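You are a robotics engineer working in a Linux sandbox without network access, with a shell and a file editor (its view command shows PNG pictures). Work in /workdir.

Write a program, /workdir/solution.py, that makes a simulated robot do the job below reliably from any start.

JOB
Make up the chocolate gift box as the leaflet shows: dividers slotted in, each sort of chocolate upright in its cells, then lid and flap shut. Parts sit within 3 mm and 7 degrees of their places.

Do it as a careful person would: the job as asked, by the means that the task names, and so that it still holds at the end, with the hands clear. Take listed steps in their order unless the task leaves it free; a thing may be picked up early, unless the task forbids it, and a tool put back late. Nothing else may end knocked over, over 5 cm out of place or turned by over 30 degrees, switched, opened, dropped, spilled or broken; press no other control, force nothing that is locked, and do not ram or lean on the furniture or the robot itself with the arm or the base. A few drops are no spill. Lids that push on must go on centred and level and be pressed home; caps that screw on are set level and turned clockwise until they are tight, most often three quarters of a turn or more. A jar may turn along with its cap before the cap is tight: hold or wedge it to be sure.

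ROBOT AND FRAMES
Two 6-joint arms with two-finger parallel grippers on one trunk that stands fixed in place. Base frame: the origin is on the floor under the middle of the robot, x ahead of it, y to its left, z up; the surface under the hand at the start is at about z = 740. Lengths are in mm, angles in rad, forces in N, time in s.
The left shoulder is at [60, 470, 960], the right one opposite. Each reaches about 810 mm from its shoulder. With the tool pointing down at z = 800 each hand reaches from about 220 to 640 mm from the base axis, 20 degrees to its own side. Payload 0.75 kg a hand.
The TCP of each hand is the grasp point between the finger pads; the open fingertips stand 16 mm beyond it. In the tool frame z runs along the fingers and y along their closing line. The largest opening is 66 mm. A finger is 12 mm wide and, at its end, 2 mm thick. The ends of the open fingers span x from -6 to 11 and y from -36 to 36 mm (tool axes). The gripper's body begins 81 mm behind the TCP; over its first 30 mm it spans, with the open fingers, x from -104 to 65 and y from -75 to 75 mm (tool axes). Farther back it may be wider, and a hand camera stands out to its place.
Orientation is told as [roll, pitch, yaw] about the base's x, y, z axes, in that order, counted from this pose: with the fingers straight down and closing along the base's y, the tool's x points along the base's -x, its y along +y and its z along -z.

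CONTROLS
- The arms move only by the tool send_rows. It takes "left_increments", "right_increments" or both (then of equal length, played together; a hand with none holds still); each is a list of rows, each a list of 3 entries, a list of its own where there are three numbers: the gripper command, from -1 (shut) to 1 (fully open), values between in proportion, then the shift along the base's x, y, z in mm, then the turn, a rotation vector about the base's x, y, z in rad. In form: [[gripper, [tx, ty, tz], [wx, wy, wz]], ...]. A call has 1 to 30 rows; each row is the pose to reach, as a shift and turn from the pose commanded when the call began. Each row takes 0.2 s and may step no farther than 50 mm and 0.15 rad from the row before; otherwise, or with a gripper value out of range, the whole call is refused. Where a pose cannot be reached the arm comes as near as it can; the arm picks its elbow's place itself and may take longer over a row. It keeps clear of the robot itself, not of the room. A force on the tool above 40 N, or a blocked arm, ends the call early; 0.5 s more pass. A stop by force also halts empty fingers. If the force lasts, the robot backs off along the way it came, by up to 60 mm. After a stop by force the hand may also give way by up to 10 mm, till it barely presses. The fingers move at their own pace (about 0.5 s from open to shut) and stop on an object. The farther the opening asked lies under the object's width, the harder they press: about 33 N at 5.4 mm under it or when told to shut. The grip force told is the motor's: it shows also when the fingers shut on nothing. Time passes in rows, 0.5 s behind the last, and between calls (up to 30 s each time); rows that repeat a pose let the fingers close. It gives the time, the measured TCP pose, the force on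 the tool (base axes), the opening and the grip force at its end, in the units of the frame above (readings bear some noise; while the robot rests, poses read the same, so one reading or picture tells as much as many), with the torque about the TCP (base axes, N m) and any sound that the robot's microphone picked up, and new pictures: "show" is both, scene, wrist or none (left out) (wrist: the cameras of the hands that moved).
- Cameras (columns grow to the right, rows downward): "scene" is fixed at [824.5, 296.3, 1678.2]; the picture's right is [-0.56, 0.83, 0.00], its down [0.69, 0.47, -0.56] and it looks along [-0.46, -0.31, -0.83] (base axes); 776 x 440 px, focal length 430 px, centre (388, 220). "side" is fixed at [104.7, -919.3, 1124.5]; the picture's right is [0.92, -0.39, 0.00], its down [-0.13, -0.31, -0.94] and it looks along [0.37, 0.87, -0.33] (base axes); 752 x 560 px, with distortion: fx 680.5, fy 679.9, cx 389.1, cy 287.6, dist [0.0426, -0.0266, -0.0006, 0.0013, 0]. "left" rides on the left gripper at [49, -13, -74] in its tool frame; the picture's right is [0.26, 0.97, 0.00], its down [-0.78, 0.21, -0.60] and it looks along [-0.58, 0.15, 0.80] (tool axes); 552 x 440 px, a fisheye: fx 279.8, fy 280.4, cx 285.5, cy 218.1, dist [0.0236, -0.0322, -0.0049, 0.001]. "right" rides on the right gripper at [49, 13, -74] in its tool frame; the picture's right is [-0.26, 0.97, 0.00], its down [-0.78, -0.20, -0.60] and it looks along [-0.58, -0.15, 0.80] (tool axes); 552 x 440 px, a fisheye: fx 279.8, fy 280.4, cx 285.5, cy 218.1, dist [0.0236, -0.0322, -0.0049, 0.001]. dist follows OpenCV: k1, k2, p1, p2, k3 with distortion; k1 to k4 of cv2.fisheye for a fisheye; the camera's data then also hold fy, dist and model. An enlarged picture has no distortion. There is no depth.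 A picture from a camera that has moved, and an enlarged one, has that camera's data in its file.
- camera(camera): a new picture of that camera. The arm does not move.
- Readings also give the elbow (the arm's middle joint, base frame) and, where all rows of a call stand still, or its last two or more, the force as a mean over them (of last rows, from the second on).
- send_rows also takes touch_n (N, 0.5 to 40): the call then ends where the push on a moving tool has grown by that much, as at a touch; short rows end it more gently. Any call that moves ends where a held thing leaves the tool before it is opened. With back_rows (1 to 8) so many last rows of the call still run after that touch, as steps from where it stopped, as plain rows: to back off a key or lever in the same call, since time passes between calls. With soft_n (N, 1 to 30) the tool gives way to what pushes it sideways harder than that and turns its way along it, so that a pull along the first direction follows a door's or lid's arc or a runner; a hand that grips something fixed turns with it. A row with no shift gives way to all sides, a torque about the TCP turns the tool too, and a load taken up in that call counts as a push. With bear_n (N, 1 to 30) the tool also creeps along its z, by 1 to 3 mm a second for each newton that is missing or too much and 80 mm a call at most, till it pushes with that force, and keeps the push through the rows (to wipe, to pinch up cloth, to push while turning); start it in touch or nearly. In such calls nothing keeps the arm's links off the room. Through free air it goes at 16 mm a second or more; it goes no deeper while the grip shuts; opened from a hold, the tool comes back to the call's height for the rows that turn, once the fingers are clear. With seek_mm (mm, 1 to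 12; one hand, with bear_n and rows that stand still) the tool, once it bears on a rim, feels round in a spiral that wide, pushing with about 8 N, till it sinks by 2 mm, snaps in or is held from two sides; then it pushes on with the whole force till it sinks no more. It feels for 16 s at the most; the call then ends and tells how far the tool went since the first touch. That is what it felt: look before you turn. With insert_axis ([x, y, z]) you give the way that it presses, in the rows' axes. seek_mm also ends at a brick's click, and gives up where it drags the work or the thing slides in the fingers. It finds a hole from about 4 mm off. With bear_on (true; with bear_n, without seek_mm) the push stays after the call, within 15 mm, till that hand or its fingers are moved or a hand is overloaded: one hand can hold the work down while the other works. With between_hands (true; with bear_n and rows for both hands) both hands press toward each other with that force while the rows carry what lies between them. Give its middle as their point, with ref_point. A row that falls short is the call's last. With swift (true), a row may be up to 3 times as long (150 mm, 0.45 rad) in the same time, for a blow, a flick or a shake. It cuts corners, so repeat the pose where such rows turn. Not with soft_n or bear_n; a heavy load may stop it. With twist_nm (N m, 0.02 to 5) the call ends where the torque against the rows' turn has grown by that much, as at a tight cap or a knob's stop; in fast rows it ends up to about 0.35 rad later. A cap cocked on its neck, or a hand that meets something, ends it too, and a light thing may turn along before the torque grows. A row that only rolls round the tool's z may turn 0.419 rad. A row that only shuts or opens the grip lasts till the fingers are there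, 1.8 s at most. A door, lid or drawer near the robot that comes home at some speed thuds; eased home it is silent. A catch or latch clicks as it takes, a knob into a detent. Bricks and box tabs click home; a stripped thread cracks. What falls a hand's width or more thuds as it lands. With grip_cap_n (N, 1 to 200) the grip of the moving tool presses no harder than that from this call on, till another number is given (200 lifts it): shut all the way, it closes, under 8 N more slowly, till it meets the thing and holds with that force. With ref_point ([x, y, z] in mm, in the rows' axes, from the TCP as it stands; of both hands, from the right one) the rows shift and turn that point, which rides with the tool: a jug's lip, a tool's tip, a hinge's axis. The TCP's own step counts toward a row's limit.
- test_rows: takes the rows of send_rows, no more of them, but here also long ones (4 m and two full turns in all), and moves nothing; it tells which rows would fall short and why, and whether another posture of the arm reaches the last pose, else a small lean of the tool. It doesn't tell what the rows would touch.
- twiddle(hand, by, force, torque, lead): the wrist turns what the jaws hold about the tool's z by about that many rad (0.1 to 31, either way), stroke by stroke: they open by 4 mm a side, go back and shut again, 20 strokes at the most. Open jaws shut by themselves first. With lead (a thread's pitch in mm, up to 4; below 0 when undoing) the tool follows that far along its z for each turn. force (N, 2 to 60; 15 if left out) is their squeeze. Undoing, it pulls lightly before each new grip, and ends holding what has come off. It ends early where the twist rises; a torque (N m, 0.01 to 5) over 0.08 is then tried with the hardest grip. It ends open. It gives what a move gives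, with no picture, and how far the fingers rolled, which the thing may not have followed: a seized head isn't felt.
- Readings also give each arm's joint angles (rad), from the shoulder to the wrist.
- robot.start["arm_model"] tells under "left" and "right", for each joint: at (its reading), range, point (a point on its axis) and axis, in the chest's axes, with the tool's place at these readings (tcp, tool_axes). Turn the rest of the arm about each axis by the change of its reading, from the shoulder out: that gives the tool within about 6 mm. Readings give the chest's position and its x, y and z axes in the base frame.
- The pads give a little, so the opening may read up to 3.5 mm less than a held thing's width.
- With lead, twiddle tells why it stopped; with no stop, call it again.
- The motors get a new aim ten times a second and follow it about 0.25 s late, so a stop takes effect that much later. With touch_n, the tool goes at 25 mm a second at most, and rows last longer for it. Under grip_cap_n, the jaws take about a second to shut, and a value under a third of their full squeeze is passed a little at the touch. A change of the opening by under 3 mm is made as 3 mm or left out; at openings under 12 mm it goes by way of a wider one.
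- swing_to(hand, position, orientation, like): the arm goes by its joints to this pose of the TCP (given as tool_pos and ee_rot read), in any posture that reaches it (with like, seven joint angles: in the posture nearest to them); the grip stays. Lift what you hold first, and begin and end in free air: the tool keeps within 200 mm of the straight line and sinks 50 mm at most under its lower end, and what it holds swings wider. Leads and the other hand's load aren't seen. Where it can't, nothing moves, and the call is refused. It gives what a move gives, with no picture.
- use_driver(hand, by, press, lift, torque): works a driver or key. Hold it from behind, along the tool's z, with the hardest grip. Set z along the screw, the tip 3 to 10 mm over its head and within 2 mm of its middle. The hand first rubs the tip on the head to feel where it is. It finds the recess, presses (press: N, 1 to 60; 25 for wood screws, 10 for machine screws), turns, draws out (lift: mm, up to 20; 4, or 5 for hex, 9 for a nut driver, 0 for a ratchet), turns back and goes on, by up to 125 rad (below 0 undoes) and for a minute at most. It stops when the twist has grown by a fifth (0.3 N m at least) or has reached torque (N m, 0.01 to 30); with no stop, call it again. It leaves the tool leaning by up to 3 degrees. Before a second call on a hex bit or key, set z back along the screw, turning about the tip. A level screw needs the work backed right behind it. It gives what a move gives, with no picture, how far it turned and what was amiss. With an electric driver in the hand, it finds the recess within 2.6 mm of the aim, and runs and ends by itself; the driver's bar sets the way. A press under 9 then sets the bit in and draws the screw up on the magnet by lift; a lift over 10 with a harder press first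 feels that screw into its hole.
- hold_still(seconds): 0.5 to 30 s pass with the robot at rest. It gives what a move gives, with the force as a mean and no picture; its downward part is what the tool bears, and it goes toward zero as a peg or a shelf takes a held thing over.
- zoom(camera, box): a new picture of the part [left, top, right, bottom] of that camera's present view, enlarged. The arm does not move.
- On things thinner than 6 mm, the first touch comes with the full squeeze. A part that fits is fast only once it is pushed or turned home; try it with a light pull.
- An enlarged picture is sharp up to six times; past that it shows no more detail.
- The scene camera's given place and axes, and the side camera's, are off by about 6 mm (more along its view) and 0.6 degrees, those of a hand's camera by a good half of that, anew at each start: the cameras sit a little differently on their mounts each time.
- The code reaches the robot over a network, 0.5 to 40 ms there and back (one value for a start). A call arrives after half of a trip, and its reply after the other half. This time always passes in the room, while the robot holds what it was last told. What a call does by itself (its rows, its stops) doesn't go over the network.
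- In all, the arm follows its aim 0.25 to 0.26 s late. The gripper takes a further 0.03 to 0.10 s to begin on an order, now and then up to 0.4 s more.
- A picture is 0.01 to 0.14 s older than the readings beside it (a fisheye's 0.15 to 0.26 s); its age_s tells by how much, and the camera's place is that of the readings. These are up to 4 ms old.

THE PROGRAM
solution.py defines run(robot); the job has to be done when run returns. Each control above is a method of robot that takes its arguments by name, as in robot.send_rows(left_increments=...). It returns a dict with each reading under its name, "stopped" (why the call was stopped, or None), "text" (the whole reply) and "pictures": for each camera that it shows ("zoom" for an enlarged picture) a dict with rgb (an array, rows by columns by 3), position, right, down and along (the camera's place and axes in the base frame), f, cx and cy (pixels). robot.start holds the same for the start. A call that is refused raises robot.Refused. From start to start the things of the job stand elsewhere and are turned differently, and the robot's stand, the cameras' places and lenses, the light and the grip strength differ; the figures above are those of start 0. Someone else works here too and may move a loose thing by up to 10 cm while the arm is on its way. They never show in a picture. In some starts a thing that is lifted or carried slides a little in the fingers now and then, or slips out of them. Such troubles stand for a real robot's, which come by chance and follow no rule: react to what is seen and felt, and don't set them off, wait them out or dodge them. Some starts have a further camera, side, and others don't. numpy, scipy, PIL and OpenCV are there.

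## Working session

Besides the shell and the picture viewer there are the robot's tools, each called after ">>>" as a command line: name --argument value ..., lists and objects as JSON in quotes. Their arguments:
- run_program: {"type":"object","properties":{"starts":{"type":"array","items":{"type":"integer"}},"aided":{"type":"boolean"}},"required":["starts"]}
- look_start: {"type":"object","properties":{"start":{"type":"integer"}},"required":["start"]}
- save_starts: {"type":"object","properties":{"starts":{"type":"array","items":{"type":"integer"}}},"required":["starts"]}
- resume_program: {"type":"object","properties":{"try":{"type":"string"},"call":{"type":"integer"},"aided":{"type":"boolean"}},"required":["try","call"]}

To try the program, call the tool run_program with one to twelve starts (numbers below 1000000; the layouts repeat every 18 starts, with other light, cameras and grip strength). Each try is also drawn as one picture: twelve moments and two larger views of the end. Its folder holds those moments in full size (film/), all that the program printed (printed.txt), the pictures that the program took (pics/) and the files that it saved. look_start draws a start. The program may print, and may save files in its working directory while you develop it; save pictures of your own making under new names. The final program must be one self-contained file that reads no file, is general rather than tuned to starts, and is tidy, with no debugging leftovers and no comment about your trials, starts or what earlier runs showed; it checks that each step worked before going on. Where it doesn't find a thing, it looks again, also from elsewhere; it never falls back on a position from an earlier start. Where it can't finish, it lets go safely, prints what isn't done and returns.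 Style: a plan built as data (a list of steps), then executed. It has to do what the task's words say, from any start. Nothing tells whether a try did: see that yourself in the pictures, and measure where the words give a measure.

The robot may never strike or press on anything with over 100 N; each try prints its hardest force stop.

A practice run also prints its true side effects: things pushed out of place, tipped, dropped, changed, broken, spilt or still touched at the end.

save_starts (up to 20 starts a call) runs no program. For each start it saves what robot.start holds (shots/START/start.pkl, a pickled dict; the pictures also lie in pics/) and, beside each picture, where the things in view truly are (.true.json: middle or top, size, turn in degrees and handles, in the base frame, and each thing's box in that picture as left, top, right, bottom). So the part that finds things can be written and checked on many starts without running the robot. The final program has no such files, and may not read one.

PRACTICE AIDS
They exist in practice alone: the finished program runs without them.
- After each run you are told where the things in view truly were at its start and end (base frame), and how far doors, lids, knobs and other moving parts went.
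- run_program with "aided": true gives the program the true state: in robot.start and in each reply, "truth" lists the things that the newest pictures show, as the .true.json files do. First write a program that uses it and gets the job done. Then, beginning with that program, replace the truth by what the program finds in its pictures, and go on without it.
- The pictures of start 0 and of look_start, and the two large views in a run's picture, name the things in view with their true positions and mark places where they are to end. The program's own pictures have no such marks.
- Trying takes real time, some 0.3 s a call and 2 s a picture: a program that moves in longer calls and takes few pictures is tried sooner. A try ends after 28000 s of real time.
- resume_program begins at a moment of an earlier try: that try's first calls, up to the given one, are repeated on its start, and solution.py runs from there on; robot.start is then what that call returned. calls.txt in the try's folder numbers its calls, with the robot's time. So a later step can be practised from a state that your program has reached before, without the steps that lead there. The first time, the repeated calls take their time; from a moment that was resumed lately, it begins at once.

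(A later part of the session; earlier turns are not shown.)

View /workdir/v/sc0.png

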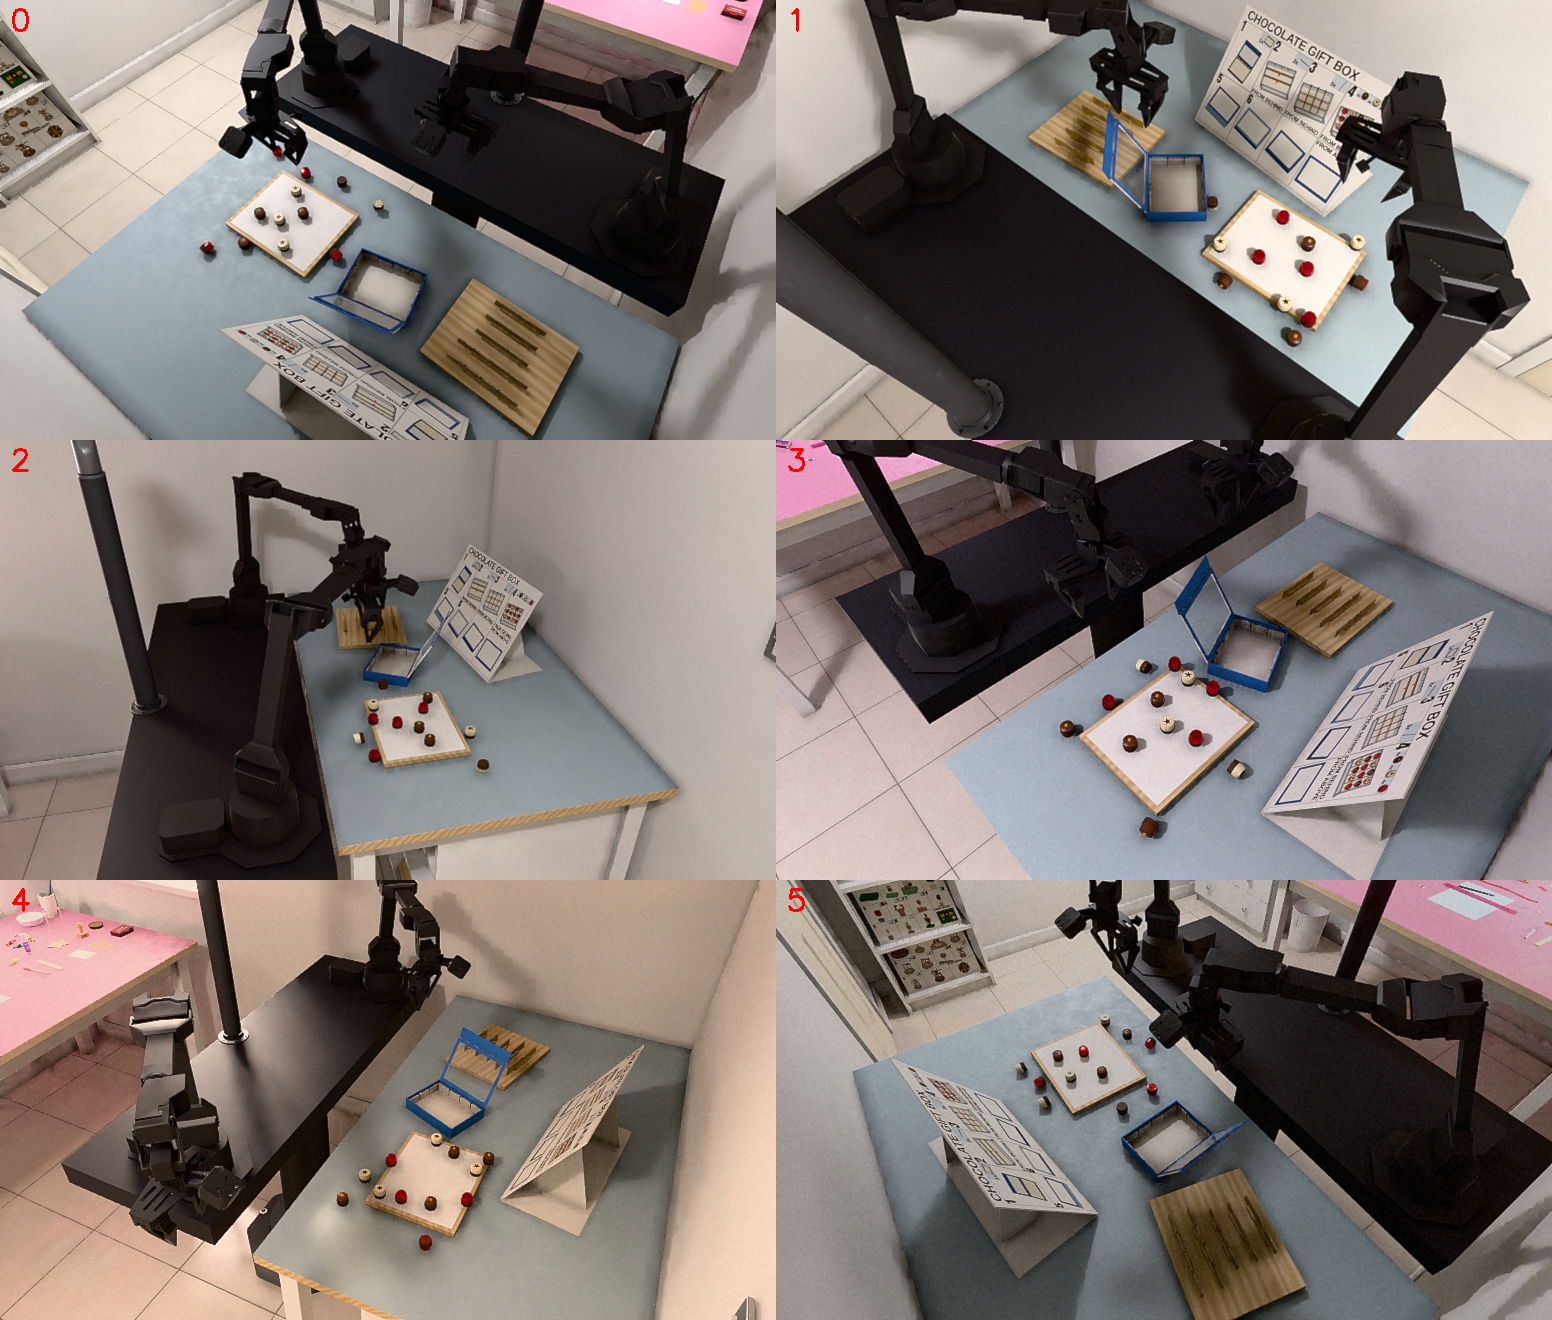

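View /workdir/v/sc1.png

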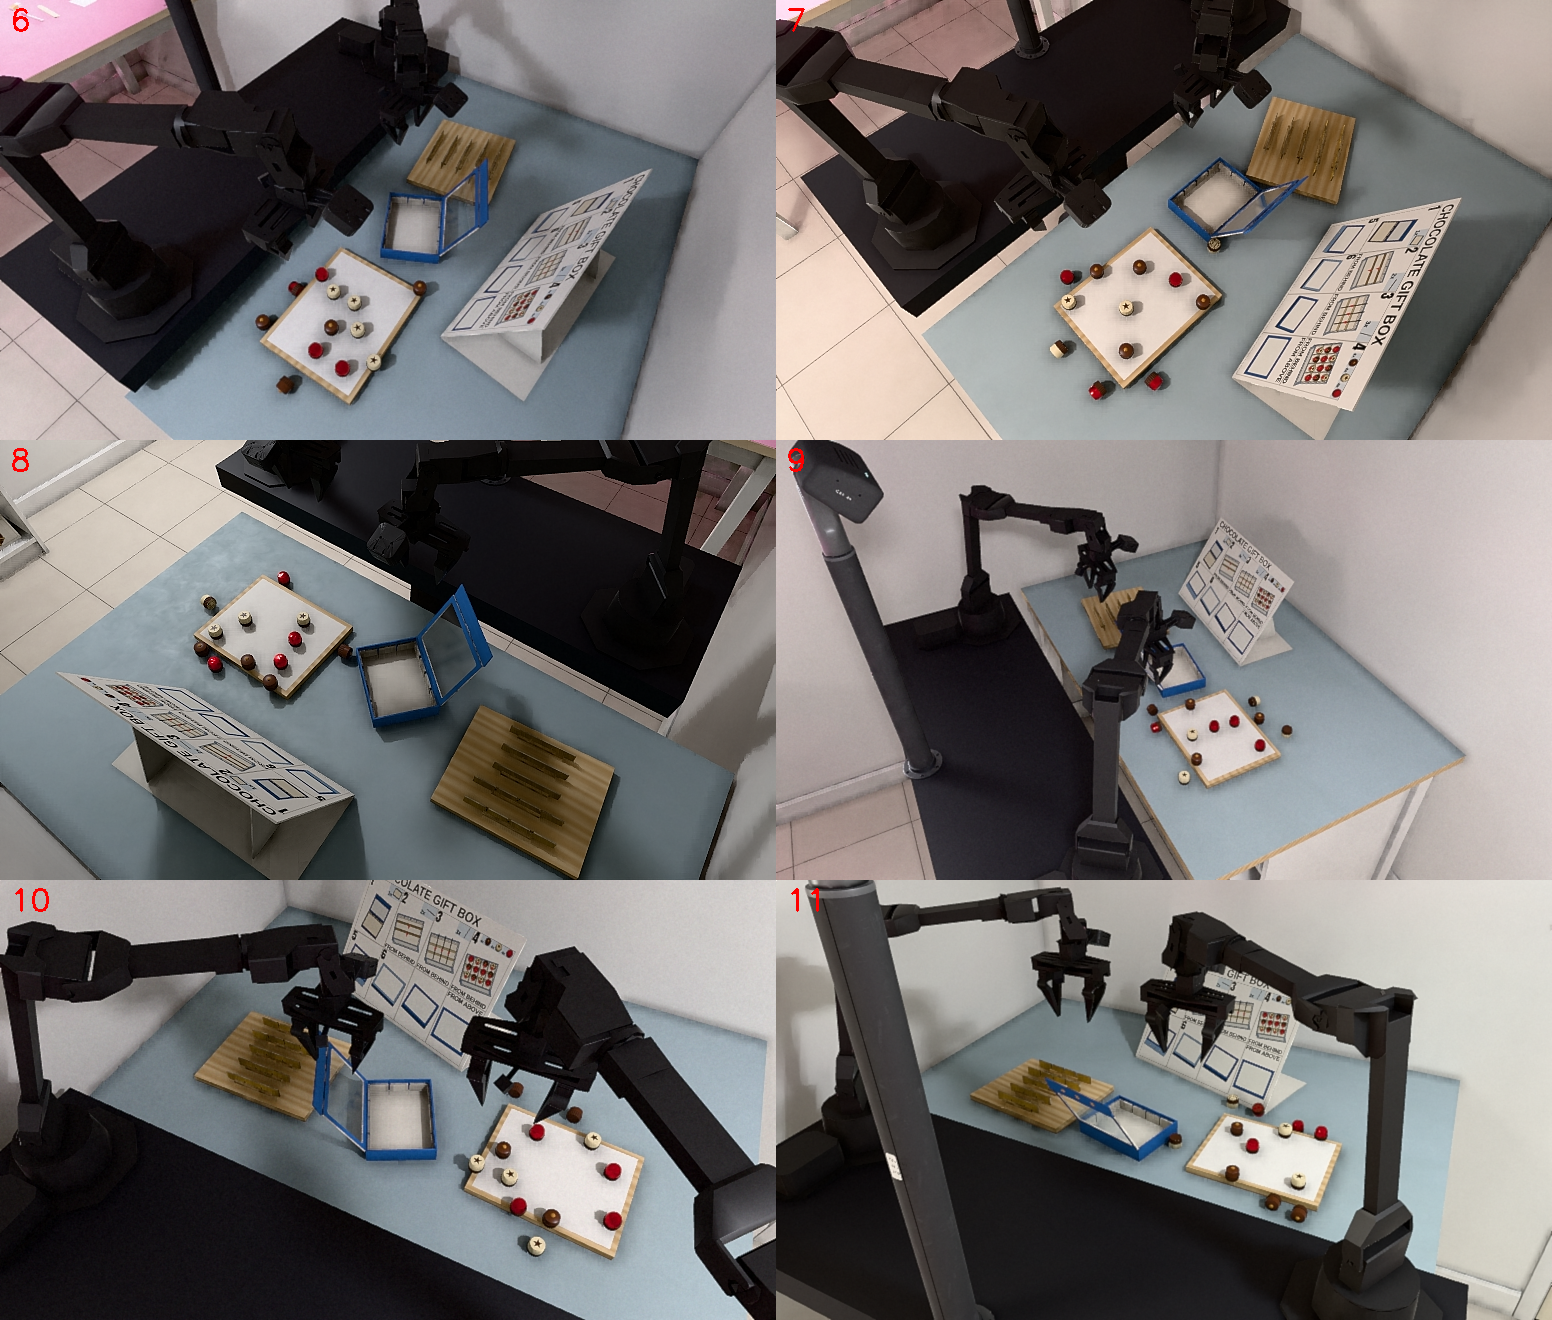

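View /workdir/v/sc2.png

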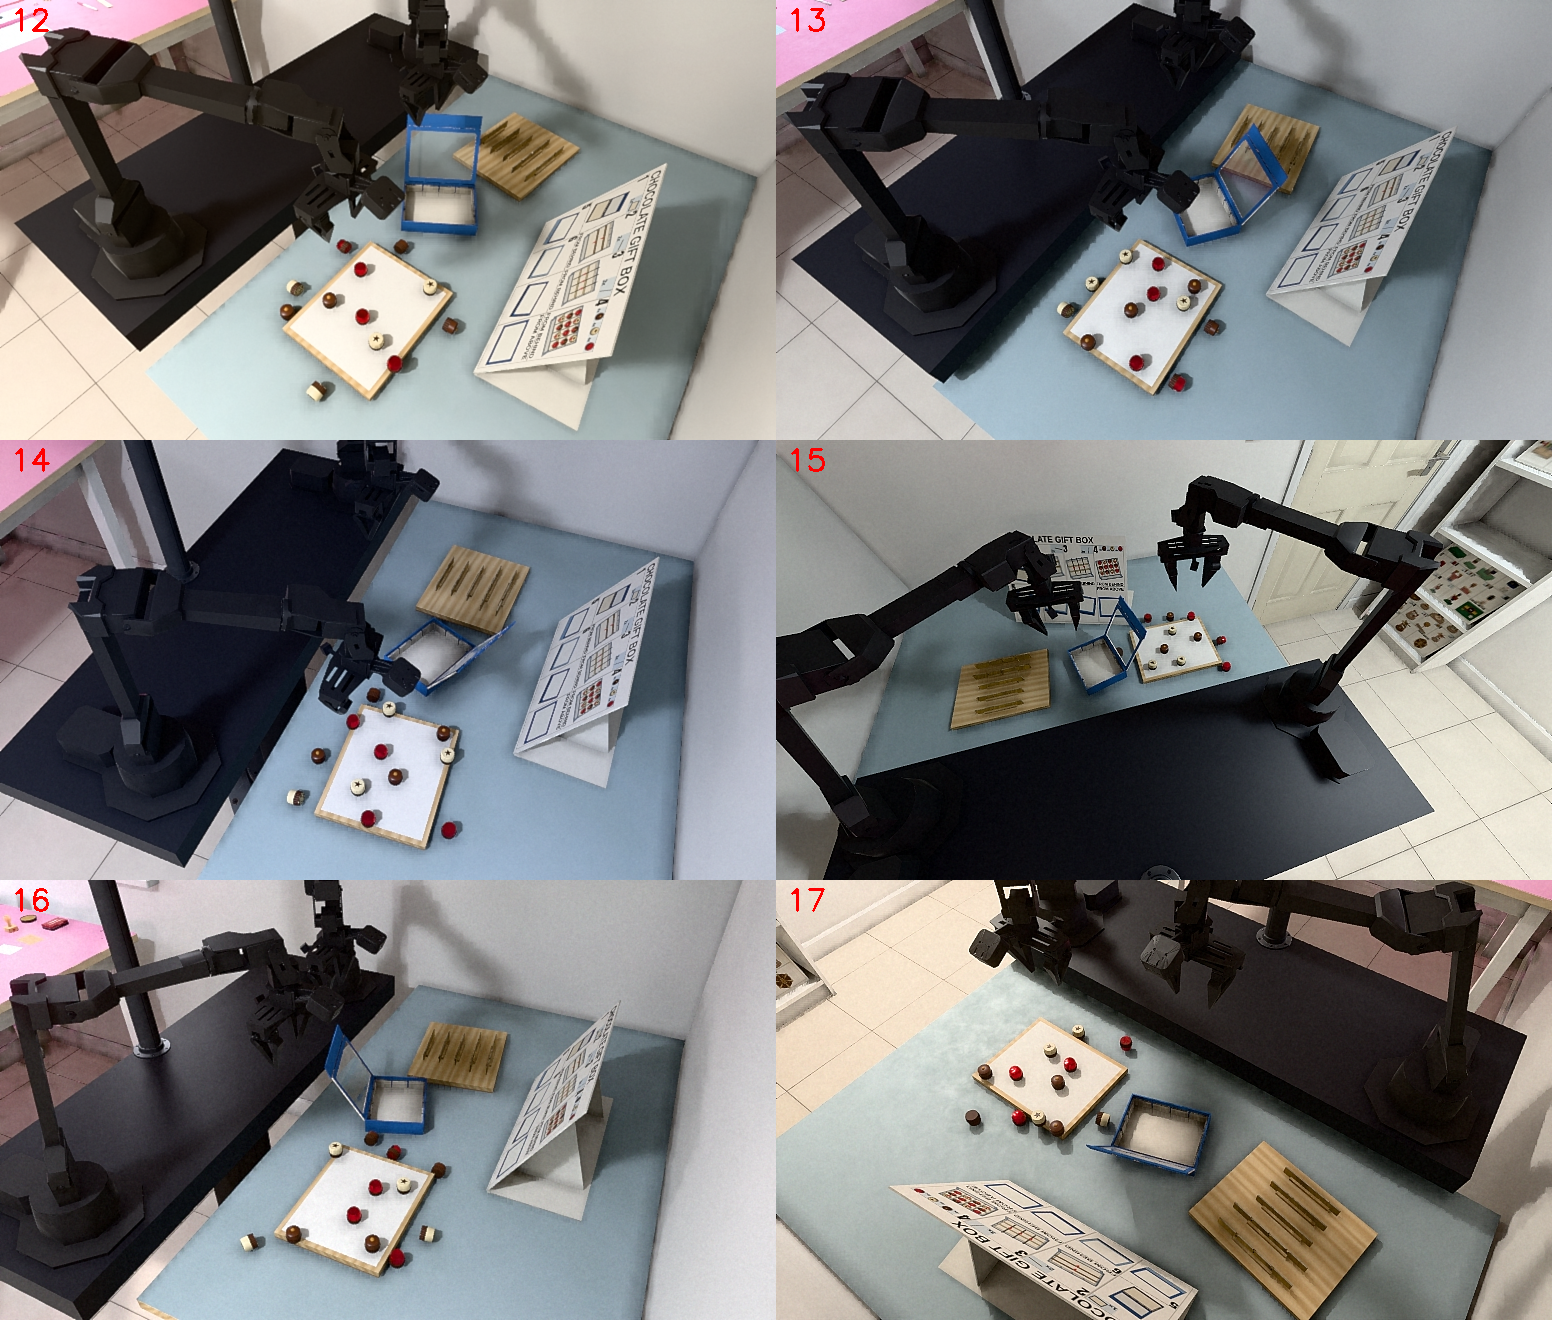

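```bash
cd /workdir; cat > solution.py <<'EOF'
import numpy as np, cv2, pickle, time
from scipy.spatial.transform import Rotation as Rot
def show(r):
    print(r['text'])
def run(robot):
    print(dir(robot))
    import inspect
    for n in dir(robot):
        if not n.startswith('_') and callable(getattr(robot,n)):
            try: print(n, inspect.signature(getattr(robot,n)))
            except Exception as e: print(n,e)
    r=robot.zoom(camera='left',box=[140,250,380,430]); show(r)
    print({k:v for k,v in r['pictures']['zoom'].items() if k!='rgb'}, r['pictures']['zoom']['rgb'].shape)
    r=robot.zoom(camera='side',box=[290,170,490,340]); show(r)
    print({k:v for k,v in r['pictures']['zoom'].items() if k!='rgb'}, r['pictures']['zoom']['rgb'].shape)
    r=robot.zoom(camera='side',box=[230,210,380,290]); show(r)
    r=robot.zoom(camera='side',box=[420,110,600,300]); show(r)
    r=robot.zoom(camera='scene',box=[300,235,440,345]); show(r)
    print({k:v for k,v in r['pictures']['zoom'].items() if k!='rgb'}, r['pictures']['zoom']['rgb'].shape)
    r=robot.zoom(camera='scene',box=[420,275,580,435]); show(r)
    r=robot.zoom(camera='side',box=[260,320,460,540]); show(r)
    r=robot.swing_to(hand='left',position=[450,60,1000],orientation=[0,-1.3,0]); show(r)
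    r=robot.camera(camera='left'); show(r)
    r=robot.zoom(camera='left',box=[100,80,460,400]); show(r)
EOF
```

```text
(no output)
```

>>> run_program --starts '[0]' --aided true

```text
start 0: the program ran to its end; ended at 3 s after 10 calls; force stops 0; side effects: none; picture: runs/002_start0/film.png
truly, at the start (base frame, mm): chocolate gift box middle [475.0, 34.0, 757.0], turned -80.0 degrees; long divider middle [532.0, 323.0, 766.0], turned -93.0 degrees; long divider middle [491.0, 326.0, 766.0], turned -93.0 degrees; short divider middle [449.0, 328.0, 766.0], turned -93.0 degrees; short divider middle [407.0, 330.0, 766.0], turned -93.0 degrees; short divider middle [365.0, 332.0, 766.0], turned -93.0 degrees; foiled chocolate middle [636.0, -387.0, 753.0], turned -88.0 degrees; star chocolate middle [476.0, -288.0, 767.0], turned 47.0 degrees; nut chocolate middle [491.0, -343.0, 767.0], turned 0.0 degrees; star chocolate middle [287.0, -111.0, 752.0], turned 23.0 degrees; nut chocolate middle [426.0, -252.0, 767.0], turned -105.0 degrees; foiled chocolate middle [310.0, -347.0, 753.0], turned 58.0 degrees; foiled chocolate middle [296.0, -467.0, 753.0], turned 146.0 degrees; nut chocolate middle [575.0, -321.0, 752.0], turned 78.0 degrees; star chocolate middle [382.0, -315.0, 767.0], turned 129.0 degrees; nut chocolate middle [278.0, -242.0, 752.0], turned -123.0 degrees
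truly, at the end (base frame, mm): chocolate gift box middle [475.0, 34.0, 757.0], turned -80.0 degrees; long divider middle [532.0, 323.0, 766.0], turned -93.0 degrees; long divider middle [491.0, 326.0, 766.0], turned -93.0 degrees; short divider middle [449.0, 328.0, 766.0], turned -93.0 degrees; short divider middle [407.0, 330.0, 766.0], turned -93.0 degrees; short divider middle [365.0, 332.0, 766.0], turned -93.0 degrees; foiled chocolate middle [636.0, -387.0, 753.0], turned -88.0 degrees; star chocolate middle [476.0, -288.0, 767.0], turned 47.0 degrees; nut chocolate middle [491.0, -343.0, 767.0], turned 0.0 degrees; star chocolate middle [287.0, -111.0, 752.0], turned 23.0 degrees; nut chocolate middle [426.0, -252.0, 767.0], turned -105.0 degrees; foiled chocolate middle [310.0, -347.0, 753.0], turned 58.0 degrees; foiled chocolate middle [296.0, -467.0, 753.0], turned 146.0 degrees; nut chocolate middle [575.0, -321.0, 752.0], turned 78.0 degrees; star chocolate middle [382.0, -315.0, 767.0], turned 129.0 degrees; nut chocolate middle [278.0, -242.0, 752.0], turned -123.0 degrees
['Refused', '__class__', '__delattr__', '__dict__', '__dir__', '__doc__', '__eq__', '__firstlineno__', '__format__', '__ge__', '__getattr__', '__getattribute__', '__getstate__', '__gt__', '__hash__', '__init__', '__init_subclass__', '__le__', '__lt__', '__module__', '__ne__', '__new__', '__reduce__', '__reduce_ex__', '__repr__', '__setattr__', '__sizeof__', '__static_attributes__', '__str__', '__subclasshook__', '__weakref__', '_answer', '_n', 'start']
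Refused no signature found for builtin type <class '__main__.Refused'>
1.65 times; it has an f, cx and cy of its own
{'position': array([ 234.7,   44.9, 1142.3]), 'right': array([-0.2533,  0.9672,  0.0227]), 'down': array([0.7815, 0.1907, 0.5942]), 'along': array([ 0.5703,  0.1682, -0.804 ]), 'f': 462.8, 'cx': 346.1, 'cy': -2.4, 'age_s': 0.186} (552, 552, 3)
3.30 times; it has an f, cx and cy of its own
{'position': array([ 104.7, -919.3, 1124.5]), 'right': array([ 0.919 , -0.3943,  0.    ]), 'down': array([-0.1314, -0.3063, -0.9428]), 'along': array([ 0.3718,  0.8664, -0.3333]), 'f': 2245.2, 'cx': 373.0, 'cy': 387.7, 'age_s': 0.03} (561, 752, 3)
5.02 times; it has an f, cx and cy of its own
2.96 times; it has an f, cx and cy of its own
4.00 times; it has an f, cx and cy of its own
{'position': array([ 824.5,  296.3, 1678.2]), 'right': array([-0.5647,  0.8253,  0.    ]), 'down': array([ 0.6855,  0.4691, -0.5568]), 'along': array([-0.4595, -0.3144, -0.8307]), 'f': 1719.9, 'cx': 460.0, 'cy': -60.0, 'age_s': 0.02} (440, 776, 3)
2.75 times; it has an f, cx and cy of its own
2.56 times; it has an f, cx and cy of its own
time: 2.6
left_tool_pos: [451.6, 62.4, 993.4]
left_ee_rot: [0.042, -1.286, -0.03]
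left_wrist_force: [1.9, -1.6, 3.6]
left_wrist_torque: [0.04, 0.03, 0.09]
left_width: 66.1
left_gripper_force: 0.0
left_joint angles: [1.117, 0.492, 0.0, 1.588, -1.518, 1.052, 1.99]
left_elbow: [145.0, 295.0, 1195.8]
right_tool_pos: [432.7, -251.4, 994.1]
right_ee_rot: [-0.009, 0.018, 0.005]
right_wrist_force: [1.8, 0.4, 0.7]
right_wrist_torque: [-0.08, 0.03, -0.01]
right_width: 66.1
right_gripper_force: 0.0
right_joint angles: [0.531, 0.274, 0.0, 1.426, 0.002, 1.461, 0.524]
right_elbow: [179.0, -400.0, 1233.2]
chest position: [0.0, 0.1, 960.0]
chest axes: [[1.0, 0.0, 0.0], [0.0, 1.0, 0.0], [0.0, 0.0, 1.0]]
taken
1.07 times; it has an f, cx and cy of its own
```

```bash
cd /workdir; ls -R runs/002_start0; cat runs/002_start0/calls.txt; cat runs/002_start0/pics/*left.true.json | head -c 1500
```

```text
runs/002_start0:
calls.txt
film
film.png
pics
printed.txt
solution.py

runs/002_start0/film:
00_0s.png
01_0s.png
02_0s.png
03_0s.png
04_0s.png
05_0s.png
06_3s.png
07_3s.png
08_3s.png
09_3s.png
10_3s.png
11_3s.png

runs/002_start0/pics:
000_left.json
000_left.png
000_right.json
000_right.png
000_scene.json
000_scene.png
000_side.json
000_side.png
001_zoom.json
001_zoom.png
002_zoom.json
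002_zoom.png
003_zoom.json
003_zoom.png
004_zoom.json
004_zoom.png
005_zoom.json
005_zoom.png
006_zoom.json
006_zoom.png
007_zoom.json
007_zoom.png
009_left.json
009_left.png
010_zoom.json
010_zoom.png
1 0.1 s zoom
2 0.1 s zoom
3 0.1 s zoom
4 0.1 s zoom
5 0.1 s zoom
6 0.1 s zoom
7 0.1 s zoom
8 2.6 s swing_to
9 2.6 s camera
10 2.6 s zoomcat: 'runs/002_start0/pics/*left.true.json': No such file or directory
```

View /workdir/runs/002_start0/film.png

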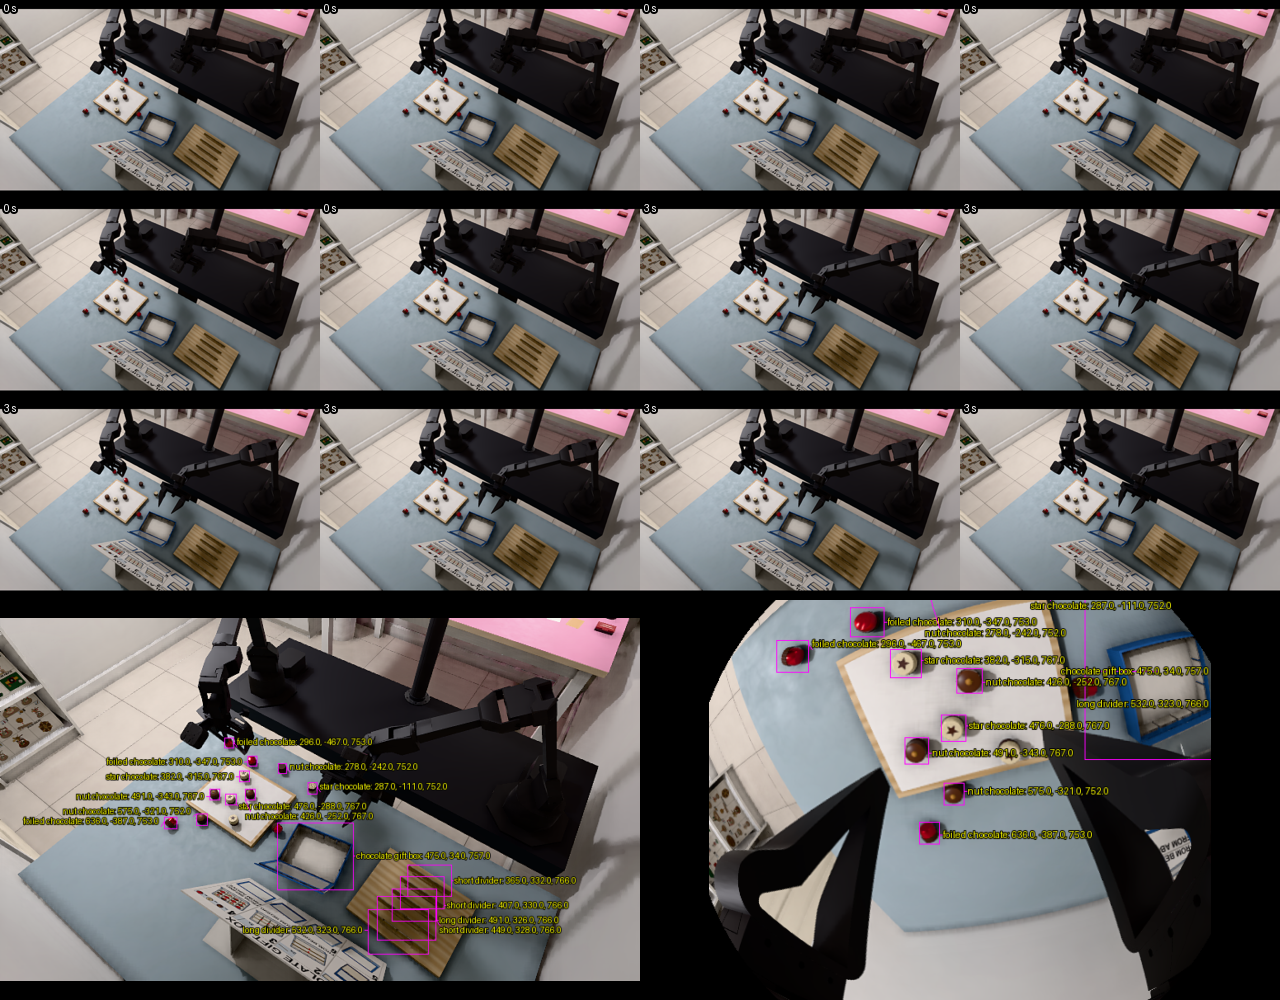

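```bash
cd /workdir; cat > mont.py <<'EOF'
import sys,cv2,numpy as np
def mont(files,out,cols=2,w=None,label=True):
    ims=[cv2.imread(f) if isinstance(f,str) else f for f in files]
    if w: ims=[cv2.resize(i,(w,int(i.shape[0]*w/i.shape[1])),interpolation=cv2.INTER_AREA if i.shape[1]>w else cv2.INTER_CUBIC) for i in ims]
    W=max(i.shape[1] for i in ims)
    rows=[]
    for k in range(0,len(ims),cols):
        H=max(i.shape[0] for i in ims[k:k+cols])
        row=np.zeros((H,W*cols,3),np.uint8)
        for j,i in enumerate(ims[k:k+cols]):
            i=i.copy()
            if label and isinstance(files[k+j],str): cv2.putText(i,files[k+j].split('/')[-1][:-4],(4,16),0,.5,(0,255,255),1)
            row[:i.shape[0],j*W:j*W+i.shape[1]]=i
        rows.append(row)
    cv2.imwrite(out,np.vstack(rows))
if __name__=='__main__':
    mont(sys.argv[4:],sys.argv[1],int(sys.argv[2]),int(sys.argv[3]) or None)
EOF
P=runs/002_start0/pics; python3 mont.py v/a.png 2 0 $P/001_zoom.png $P/002_zoom.png $P/003_zoom.png $P/004_zoom.png;  python3 mont.py v/b.png 2 0 $P/005_zoom.png $P/006_zoom.png $P/007_zoom.png $P/010_zoom.png
```

```text
(no output)
```

View /workdir/v/a.png

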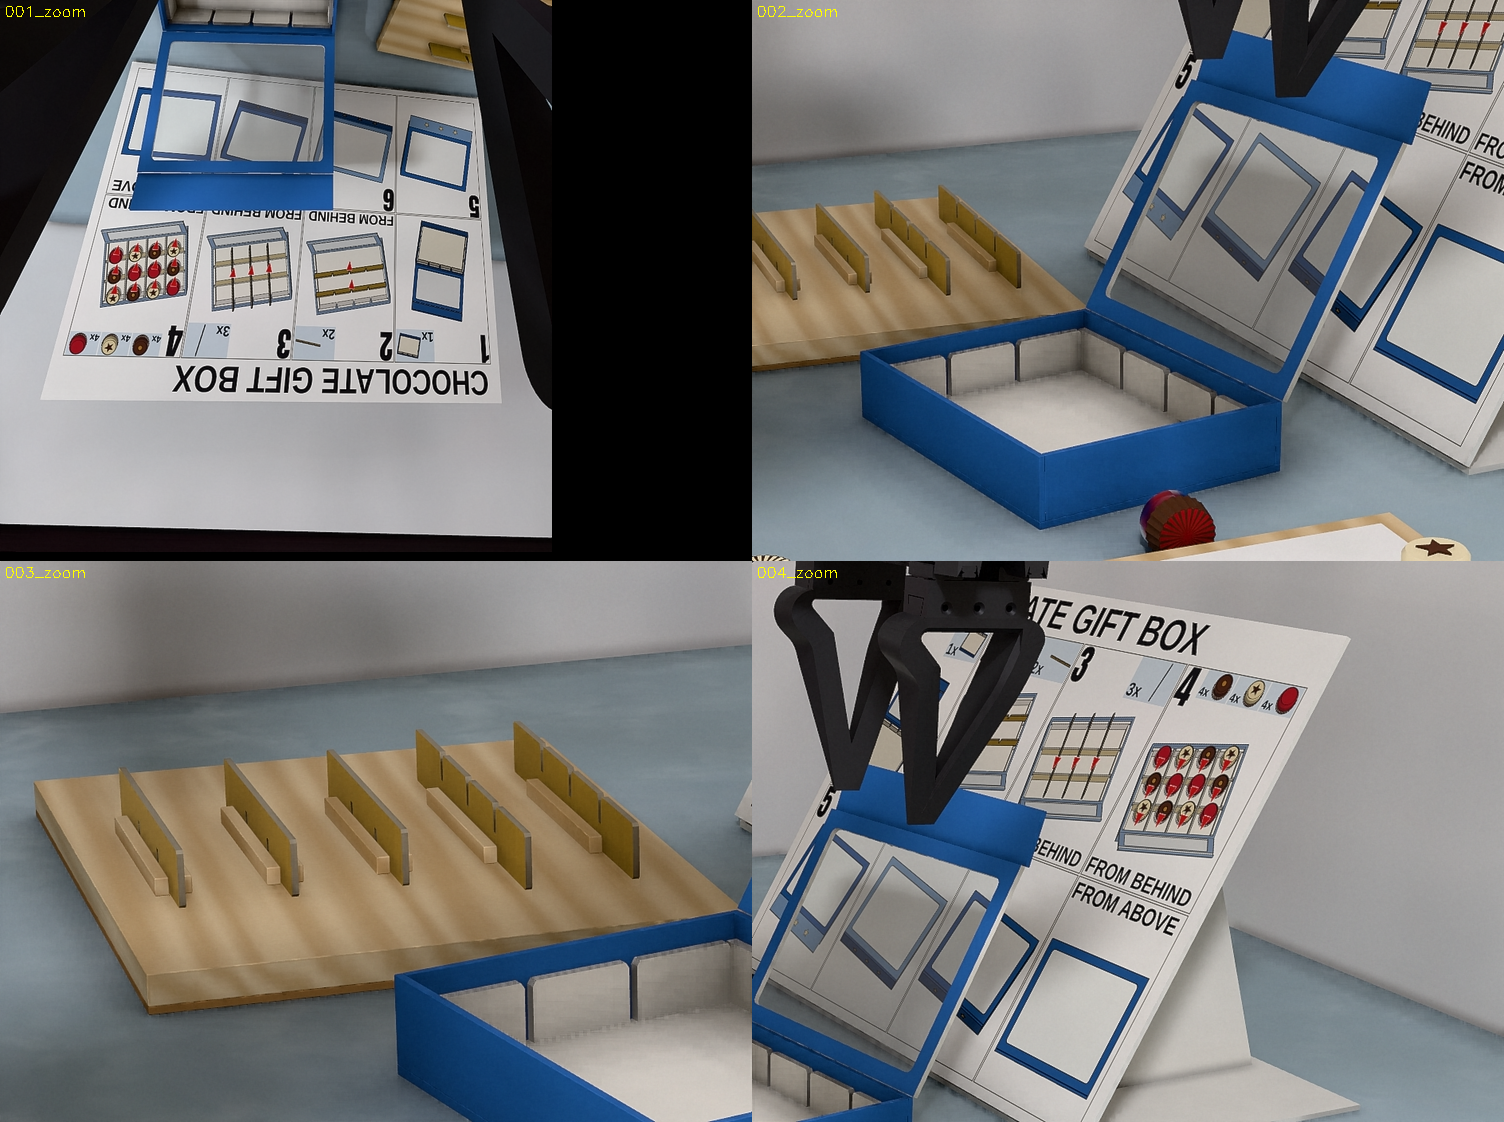

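View /workdir/v/b.png

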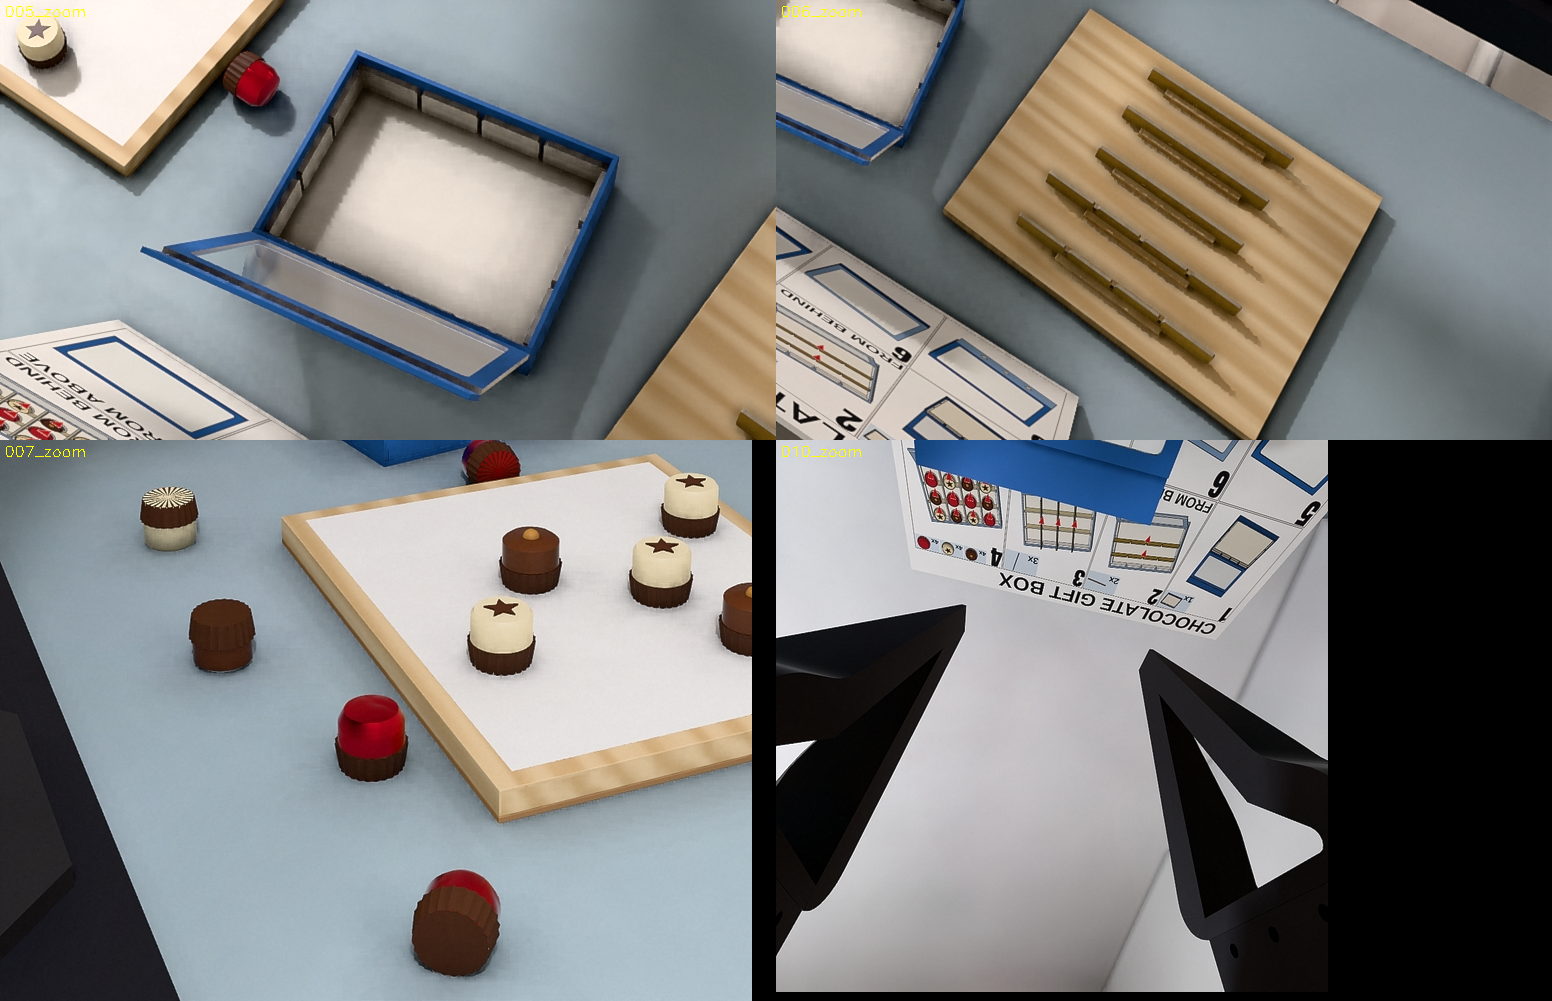

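```bash
cd /workdir; cat > solution.py <<'EOF'
import numpy as np, cv2, pickle, time
def run(robot):
    s=robot.start
    bx=[t for t in s['truth'] if 'box' in t['name']][0]['centre']
    r=robot.swing_to(hand='right',position=[350,-450,1050],orientation=[0,0,0])
    r=robot.swing_to(hand='left',position=[560,bx[1]-20,1020],orientation=[0,-0.45,-0.1])
    print(r['text'])
    r=robot.camera(camera='left')
    print([ (t['name'],t['centre']) for t in r['truth']])
    r=robot.zoom(camera='left',box=[100,20,460,340])
    r=robot.zoom(camera='left',box=[140,140,280,280])
    r=robot.camera(camera='scene')
EOF
```

```text
(no output)
```

>>> run_program --starts '[3,9,21]' --aided true

```text
start 3: the program crashed; ended at 1 s after 2 calls; force stops 0; side effects: none; picture: runs/003_start3/film.png
truly, at the start (base frame, mm): chocolate gift box middle [481.0, 5.0, 757.0], turned 111.0 degrees; long divider middle [594.0, 266.0, 766.0], turned -92.0 degrees; long divider middle [552.0, 268.0, 766.0], turned -92.0 degrees; short divider middle [510.0, 269.0, 766.0], turned -92.0 degrees; short divider middle [468.0, 271.0, 766.0], turned -92.0 degrees; short divider middle [426.0, 272.0, 766.0], turned -92.0 degrees; foiled chocolate middle [397.0, -148.0, 768.0], turned -178.0 degrees; star chocolate middle [499.0, -271.0, 767.0], turned 63.0 degrees; nut chocolate middle [360.0, -411.0, 752.0], turned 116.0 degrees; star chocolate middle [446.0, -157.0, 767.0], turned -104.0 degrees; nut chocolate middle [440.0, -241.0, 767.0], turned -76.0 degrees; foiled chocolate middle [558.0, -252.0, 768.0], turned -48.0 degrees; foiled chocolate middle [367.0, -311.0, 753.0], turned 113.0 degrees; nut chocolate middle [479.0, -350.0, 767.0], turned 162.0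 degrees; star chocolate middle [650.0, -240.0, 753.0], turned 105.0 degrees; nut chocolate middle [618.0, -432.0, 753.0], turned -163.0 degrees
truly, at the end (base frame, mm): chocolate gift box middle [481.0, 5.0, 757.0], turned 111.0 degrees; long divider middle [594.0, 266.0, 766.0], turned -92.0 degrees; long divider middle [552.0, 268.0, 766.0], turned -92.0 degrees; short divider middle [510.0, 269.0, 766.0], turned -92.0 degrees; short divider middle [468.0, 271.0, 766.0], turned -92.0 degrees; short divider middle [426.0, 272.0, 766.0], turned -92.0 degrees; foiled chocolate middle [397.0, -148.0, 768.0], turned -178.0 degrees; star chocolate middle [499.0, -271.0, 767.0], turned 63.0 degrees; nut chocolate middle [360.0, -411.0, 752.0], turned 116.0 degrees; star chocolate middle [446.0, -157.0, 767.0], turned -104.0 degrees; nut chocolate middle [440.0, -241.0, 767.0], turned -76.0 degrees; foiled chocolate middle [558.0, -252.0, 768.0], turned -48.0 degrees; foiled chocolate middle [367.0, -311.0, 753.0], turned 113.0 degrees; nut chocolate middle [479.0, -350.0, 767.0], turned 162.0 degrees; star chocolate middle [650.0, -240.0, 753.0], turned 105.0 degrees; nut chocolate middle [618.0, -432.0, 753.0], turned -163.0 degrees
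Traceback (most recent call last):
  File "solution.py", line 6, in run
    r=robot.swing_to(hand='left',position=[560,bx[1]-20,1020],orientation=[0,-0.45,-0.1])
Refused: it found no way there; nothing moved

start 9: the program crashed; ended at 2 s after 2 calls; force stops 0; side effects: none; picture: runs/003_start9/film.png
truly, at the start (base frame, mm): chocolate gift box middle [515.0, 105.0, 757.0], turned 83.0 degrees; long divider middle [582.0, 415.0, 766.0], turned -96.0 degrees; long divider middle [540.0, 420.0, 766.0], turned -96.0 degrees; short divider middle [499.0, 424.0, 766.0], turned -96.0 degrees; short divider middle [457.0, 429.0, 766.0], turned -96.0 degrees; short divider middle [415.0, 433.0, 766.0], turned -96.0 degrees; foiled chocolate middle [500.0, -154.0, 768.0], turned -139.0 degrees; star chocolate middle [670.0, -247.0, 752.0], turned -110.0 degrees; nut chocolate middle [403.0, -230.0, 767.0], turned 145.0 degrees; star chocolate middle [433.0, -154.0, 767.0], turned -87.0 degrees; nut chocolate middle [484.0, -53.0, 767.0], turned -37.0 degrees; foiled chocolate middle [571.0, -265.0, 768.0], turned -106.0 degrees; foiled chocolate middle [558.0, -163.0, 768.0], turned -166.0 degrees; nut chocolate middle [633.0, -173.0, 752.0], turned -94.0 degrees; star chocolate middle [352.0, -258.0, 752.0], turned 110.0 degrees; nut chocolate middle [387.0, -12.0, 754.0], turned 180.0 degrees
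truly, at the end (base frame, mm): chocolate gift box middle [515.0, 105.0, 757.0], turned 83.0 degrees; long divider middle [582.0, 415.0, 766.0], turned -96.0 degrees; long divider middle [540.0, 420.0, 766.0], turned -96.0 degrees; short divider middle [499.0, 424.0, 766.0], turned -96.0 degrees; short divider middle [457.0, 429.0, 766.0], turned -96.0 degrees; short divider middle [415.0, 433.0, 766.0], turned -96.0 degrees; foiled chocolate middle [500.0, -154.0, 768.0], turned -139.0 degrees; star chocolate middle [670.0, -247.0, 752.0], turned -110.0 degrees; nut chocolate middle [403.0, -230.0, 767.0], turned 145.0 degrees; star chocolate middle [433.0, -154.0, 767.0], turned -87.0 degrees; nut chocolate middle [484.0, -53.0, 767.0], turned -37.0 degrees; foiled chocolate middle [571.0, -265.0, 768.0], turned -106.0 degrees; foiled chocolate middle [558.0, -163.0, 768.0], turned -166.0 degrees; nut chocolate middle [633.0, -173.0, 752.0], turned -94.0 degrees; star chocolate middle [352.0, -258.0, 752.0], turned 110.0 degrees; nut chocolate middle [387.0, -12.0, 754.0], turned 180.0 degrees
Traceback (most recent call last):
  File "solution.py", line 6, in run
    r=robot.swing_to(hand='left',position=[560,bx[1]-20,1020],orientation=[0,-0.45,-0.1])
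Refused: it found no way there; nothing moved

start 21: the program crashed; ended at 1 s after 2 calls; force stops 0; side effects: none; picture: runs/003_start21/film.png
truly, at the start (base frame, mm): chocolate gift box middle [481.0, 5.0, 757.0], turned 111.0 degrees; long divider middle [594.0, 266.0, 766.0], turned -92.0 degrees; long divider middle [552.0, 268.0, 766.0], turned -92.0 degrees; short divider middle [510.0, 269.0, 766.0], turned -92.0 degrees; short divider middle [468.0, 271.0, 766.0], turned -92.0 degrees; short divider middle [426.0, 272.0, 766.0], turned -92.0 degrees; foiled chocolate middle [397.0, -148.0, 768.0], turned -178.0 degrees; star chocolate middle [499.0, -271.0, 767.0], turned 63.0 degrees; nut chocolate middle [360.0, -411.0, 752.0], turned 116.0 degrees; star chocolate middle [446.0, -157.0, 767.0], turned -104.0 degrees; nut chocolate middle [440.0, -241.0, 767.0], turned -76.0 degrees; foiled chocolate middle [558.0, -252.0, 768.0], turned -48.0 degrees; foiled chocolate middle [367.0, -311.0, 753.0], turned 113.0 degrees; nut chocolate middle [479.0, -350.0, 767.0], turned 162.0 degrees; star chocolate middle [650.0, -240.0, 753.0], turned 105.0 degrees; nut chocolate middle [618.0, -432.0, 753.0], turned -163.0 degrees
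truly, at the end (base frame, mm): chocolate gift box middle [481.0, 5.0, 757.0], turned 111.0 degrees; long divider middle [594.0, 266.0, 766.0], turned -92.0 degrees; long divider middle [552.0, 268.0, 766.0], turned -92.0 degrees; short divider middle [510.0, 269.0, 766.0], turned -92.0 degrees; short divider middle [468.0, 271.0, 766.0], turned -92.0 degrees; short divider middle [426.0, 272.0, 766.0], turned -92.0 degrees; foiled chocolate middle [397.0, -148.0, 768.0], turned -178.0 degrees; star chocolate middle [499.0, -271.0, 767.0], turned 63.0 degrees; nut chocolate middle [360.0, -411.0, 752.0], turned 116.0 degrees; star chocolate middle [446.0, -157.0, 767.0], turned -104.0 degrees; nut chocolate middle [440.0, -241.0, 767.0], turned -76.0 degrees; foiled chocolate middle [558.0, -252.0, 768.0], turned -48.0 degrees; foiled chocolate middle [367.0, -311.0, 753.0], turned 113.0 degrees; nut chocolate middle [479.0, -350.0, 767.0], turned 162.0 degrees; star chocolate middle [650.0, -240.0, 753.0], turned 105.0 degrees; nut chocolate middle [618.0, -432.0, 753.0], turned -163.0 degrees
Traceback (most recent call last):
  File "solution.py", line 6, in run
    r=robot.swing_to(hand='left',position=[560,bx[1]-20,1020],orientation=[0,-0.45,-0.1])
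Refused: it found no way there; nothing moved
```

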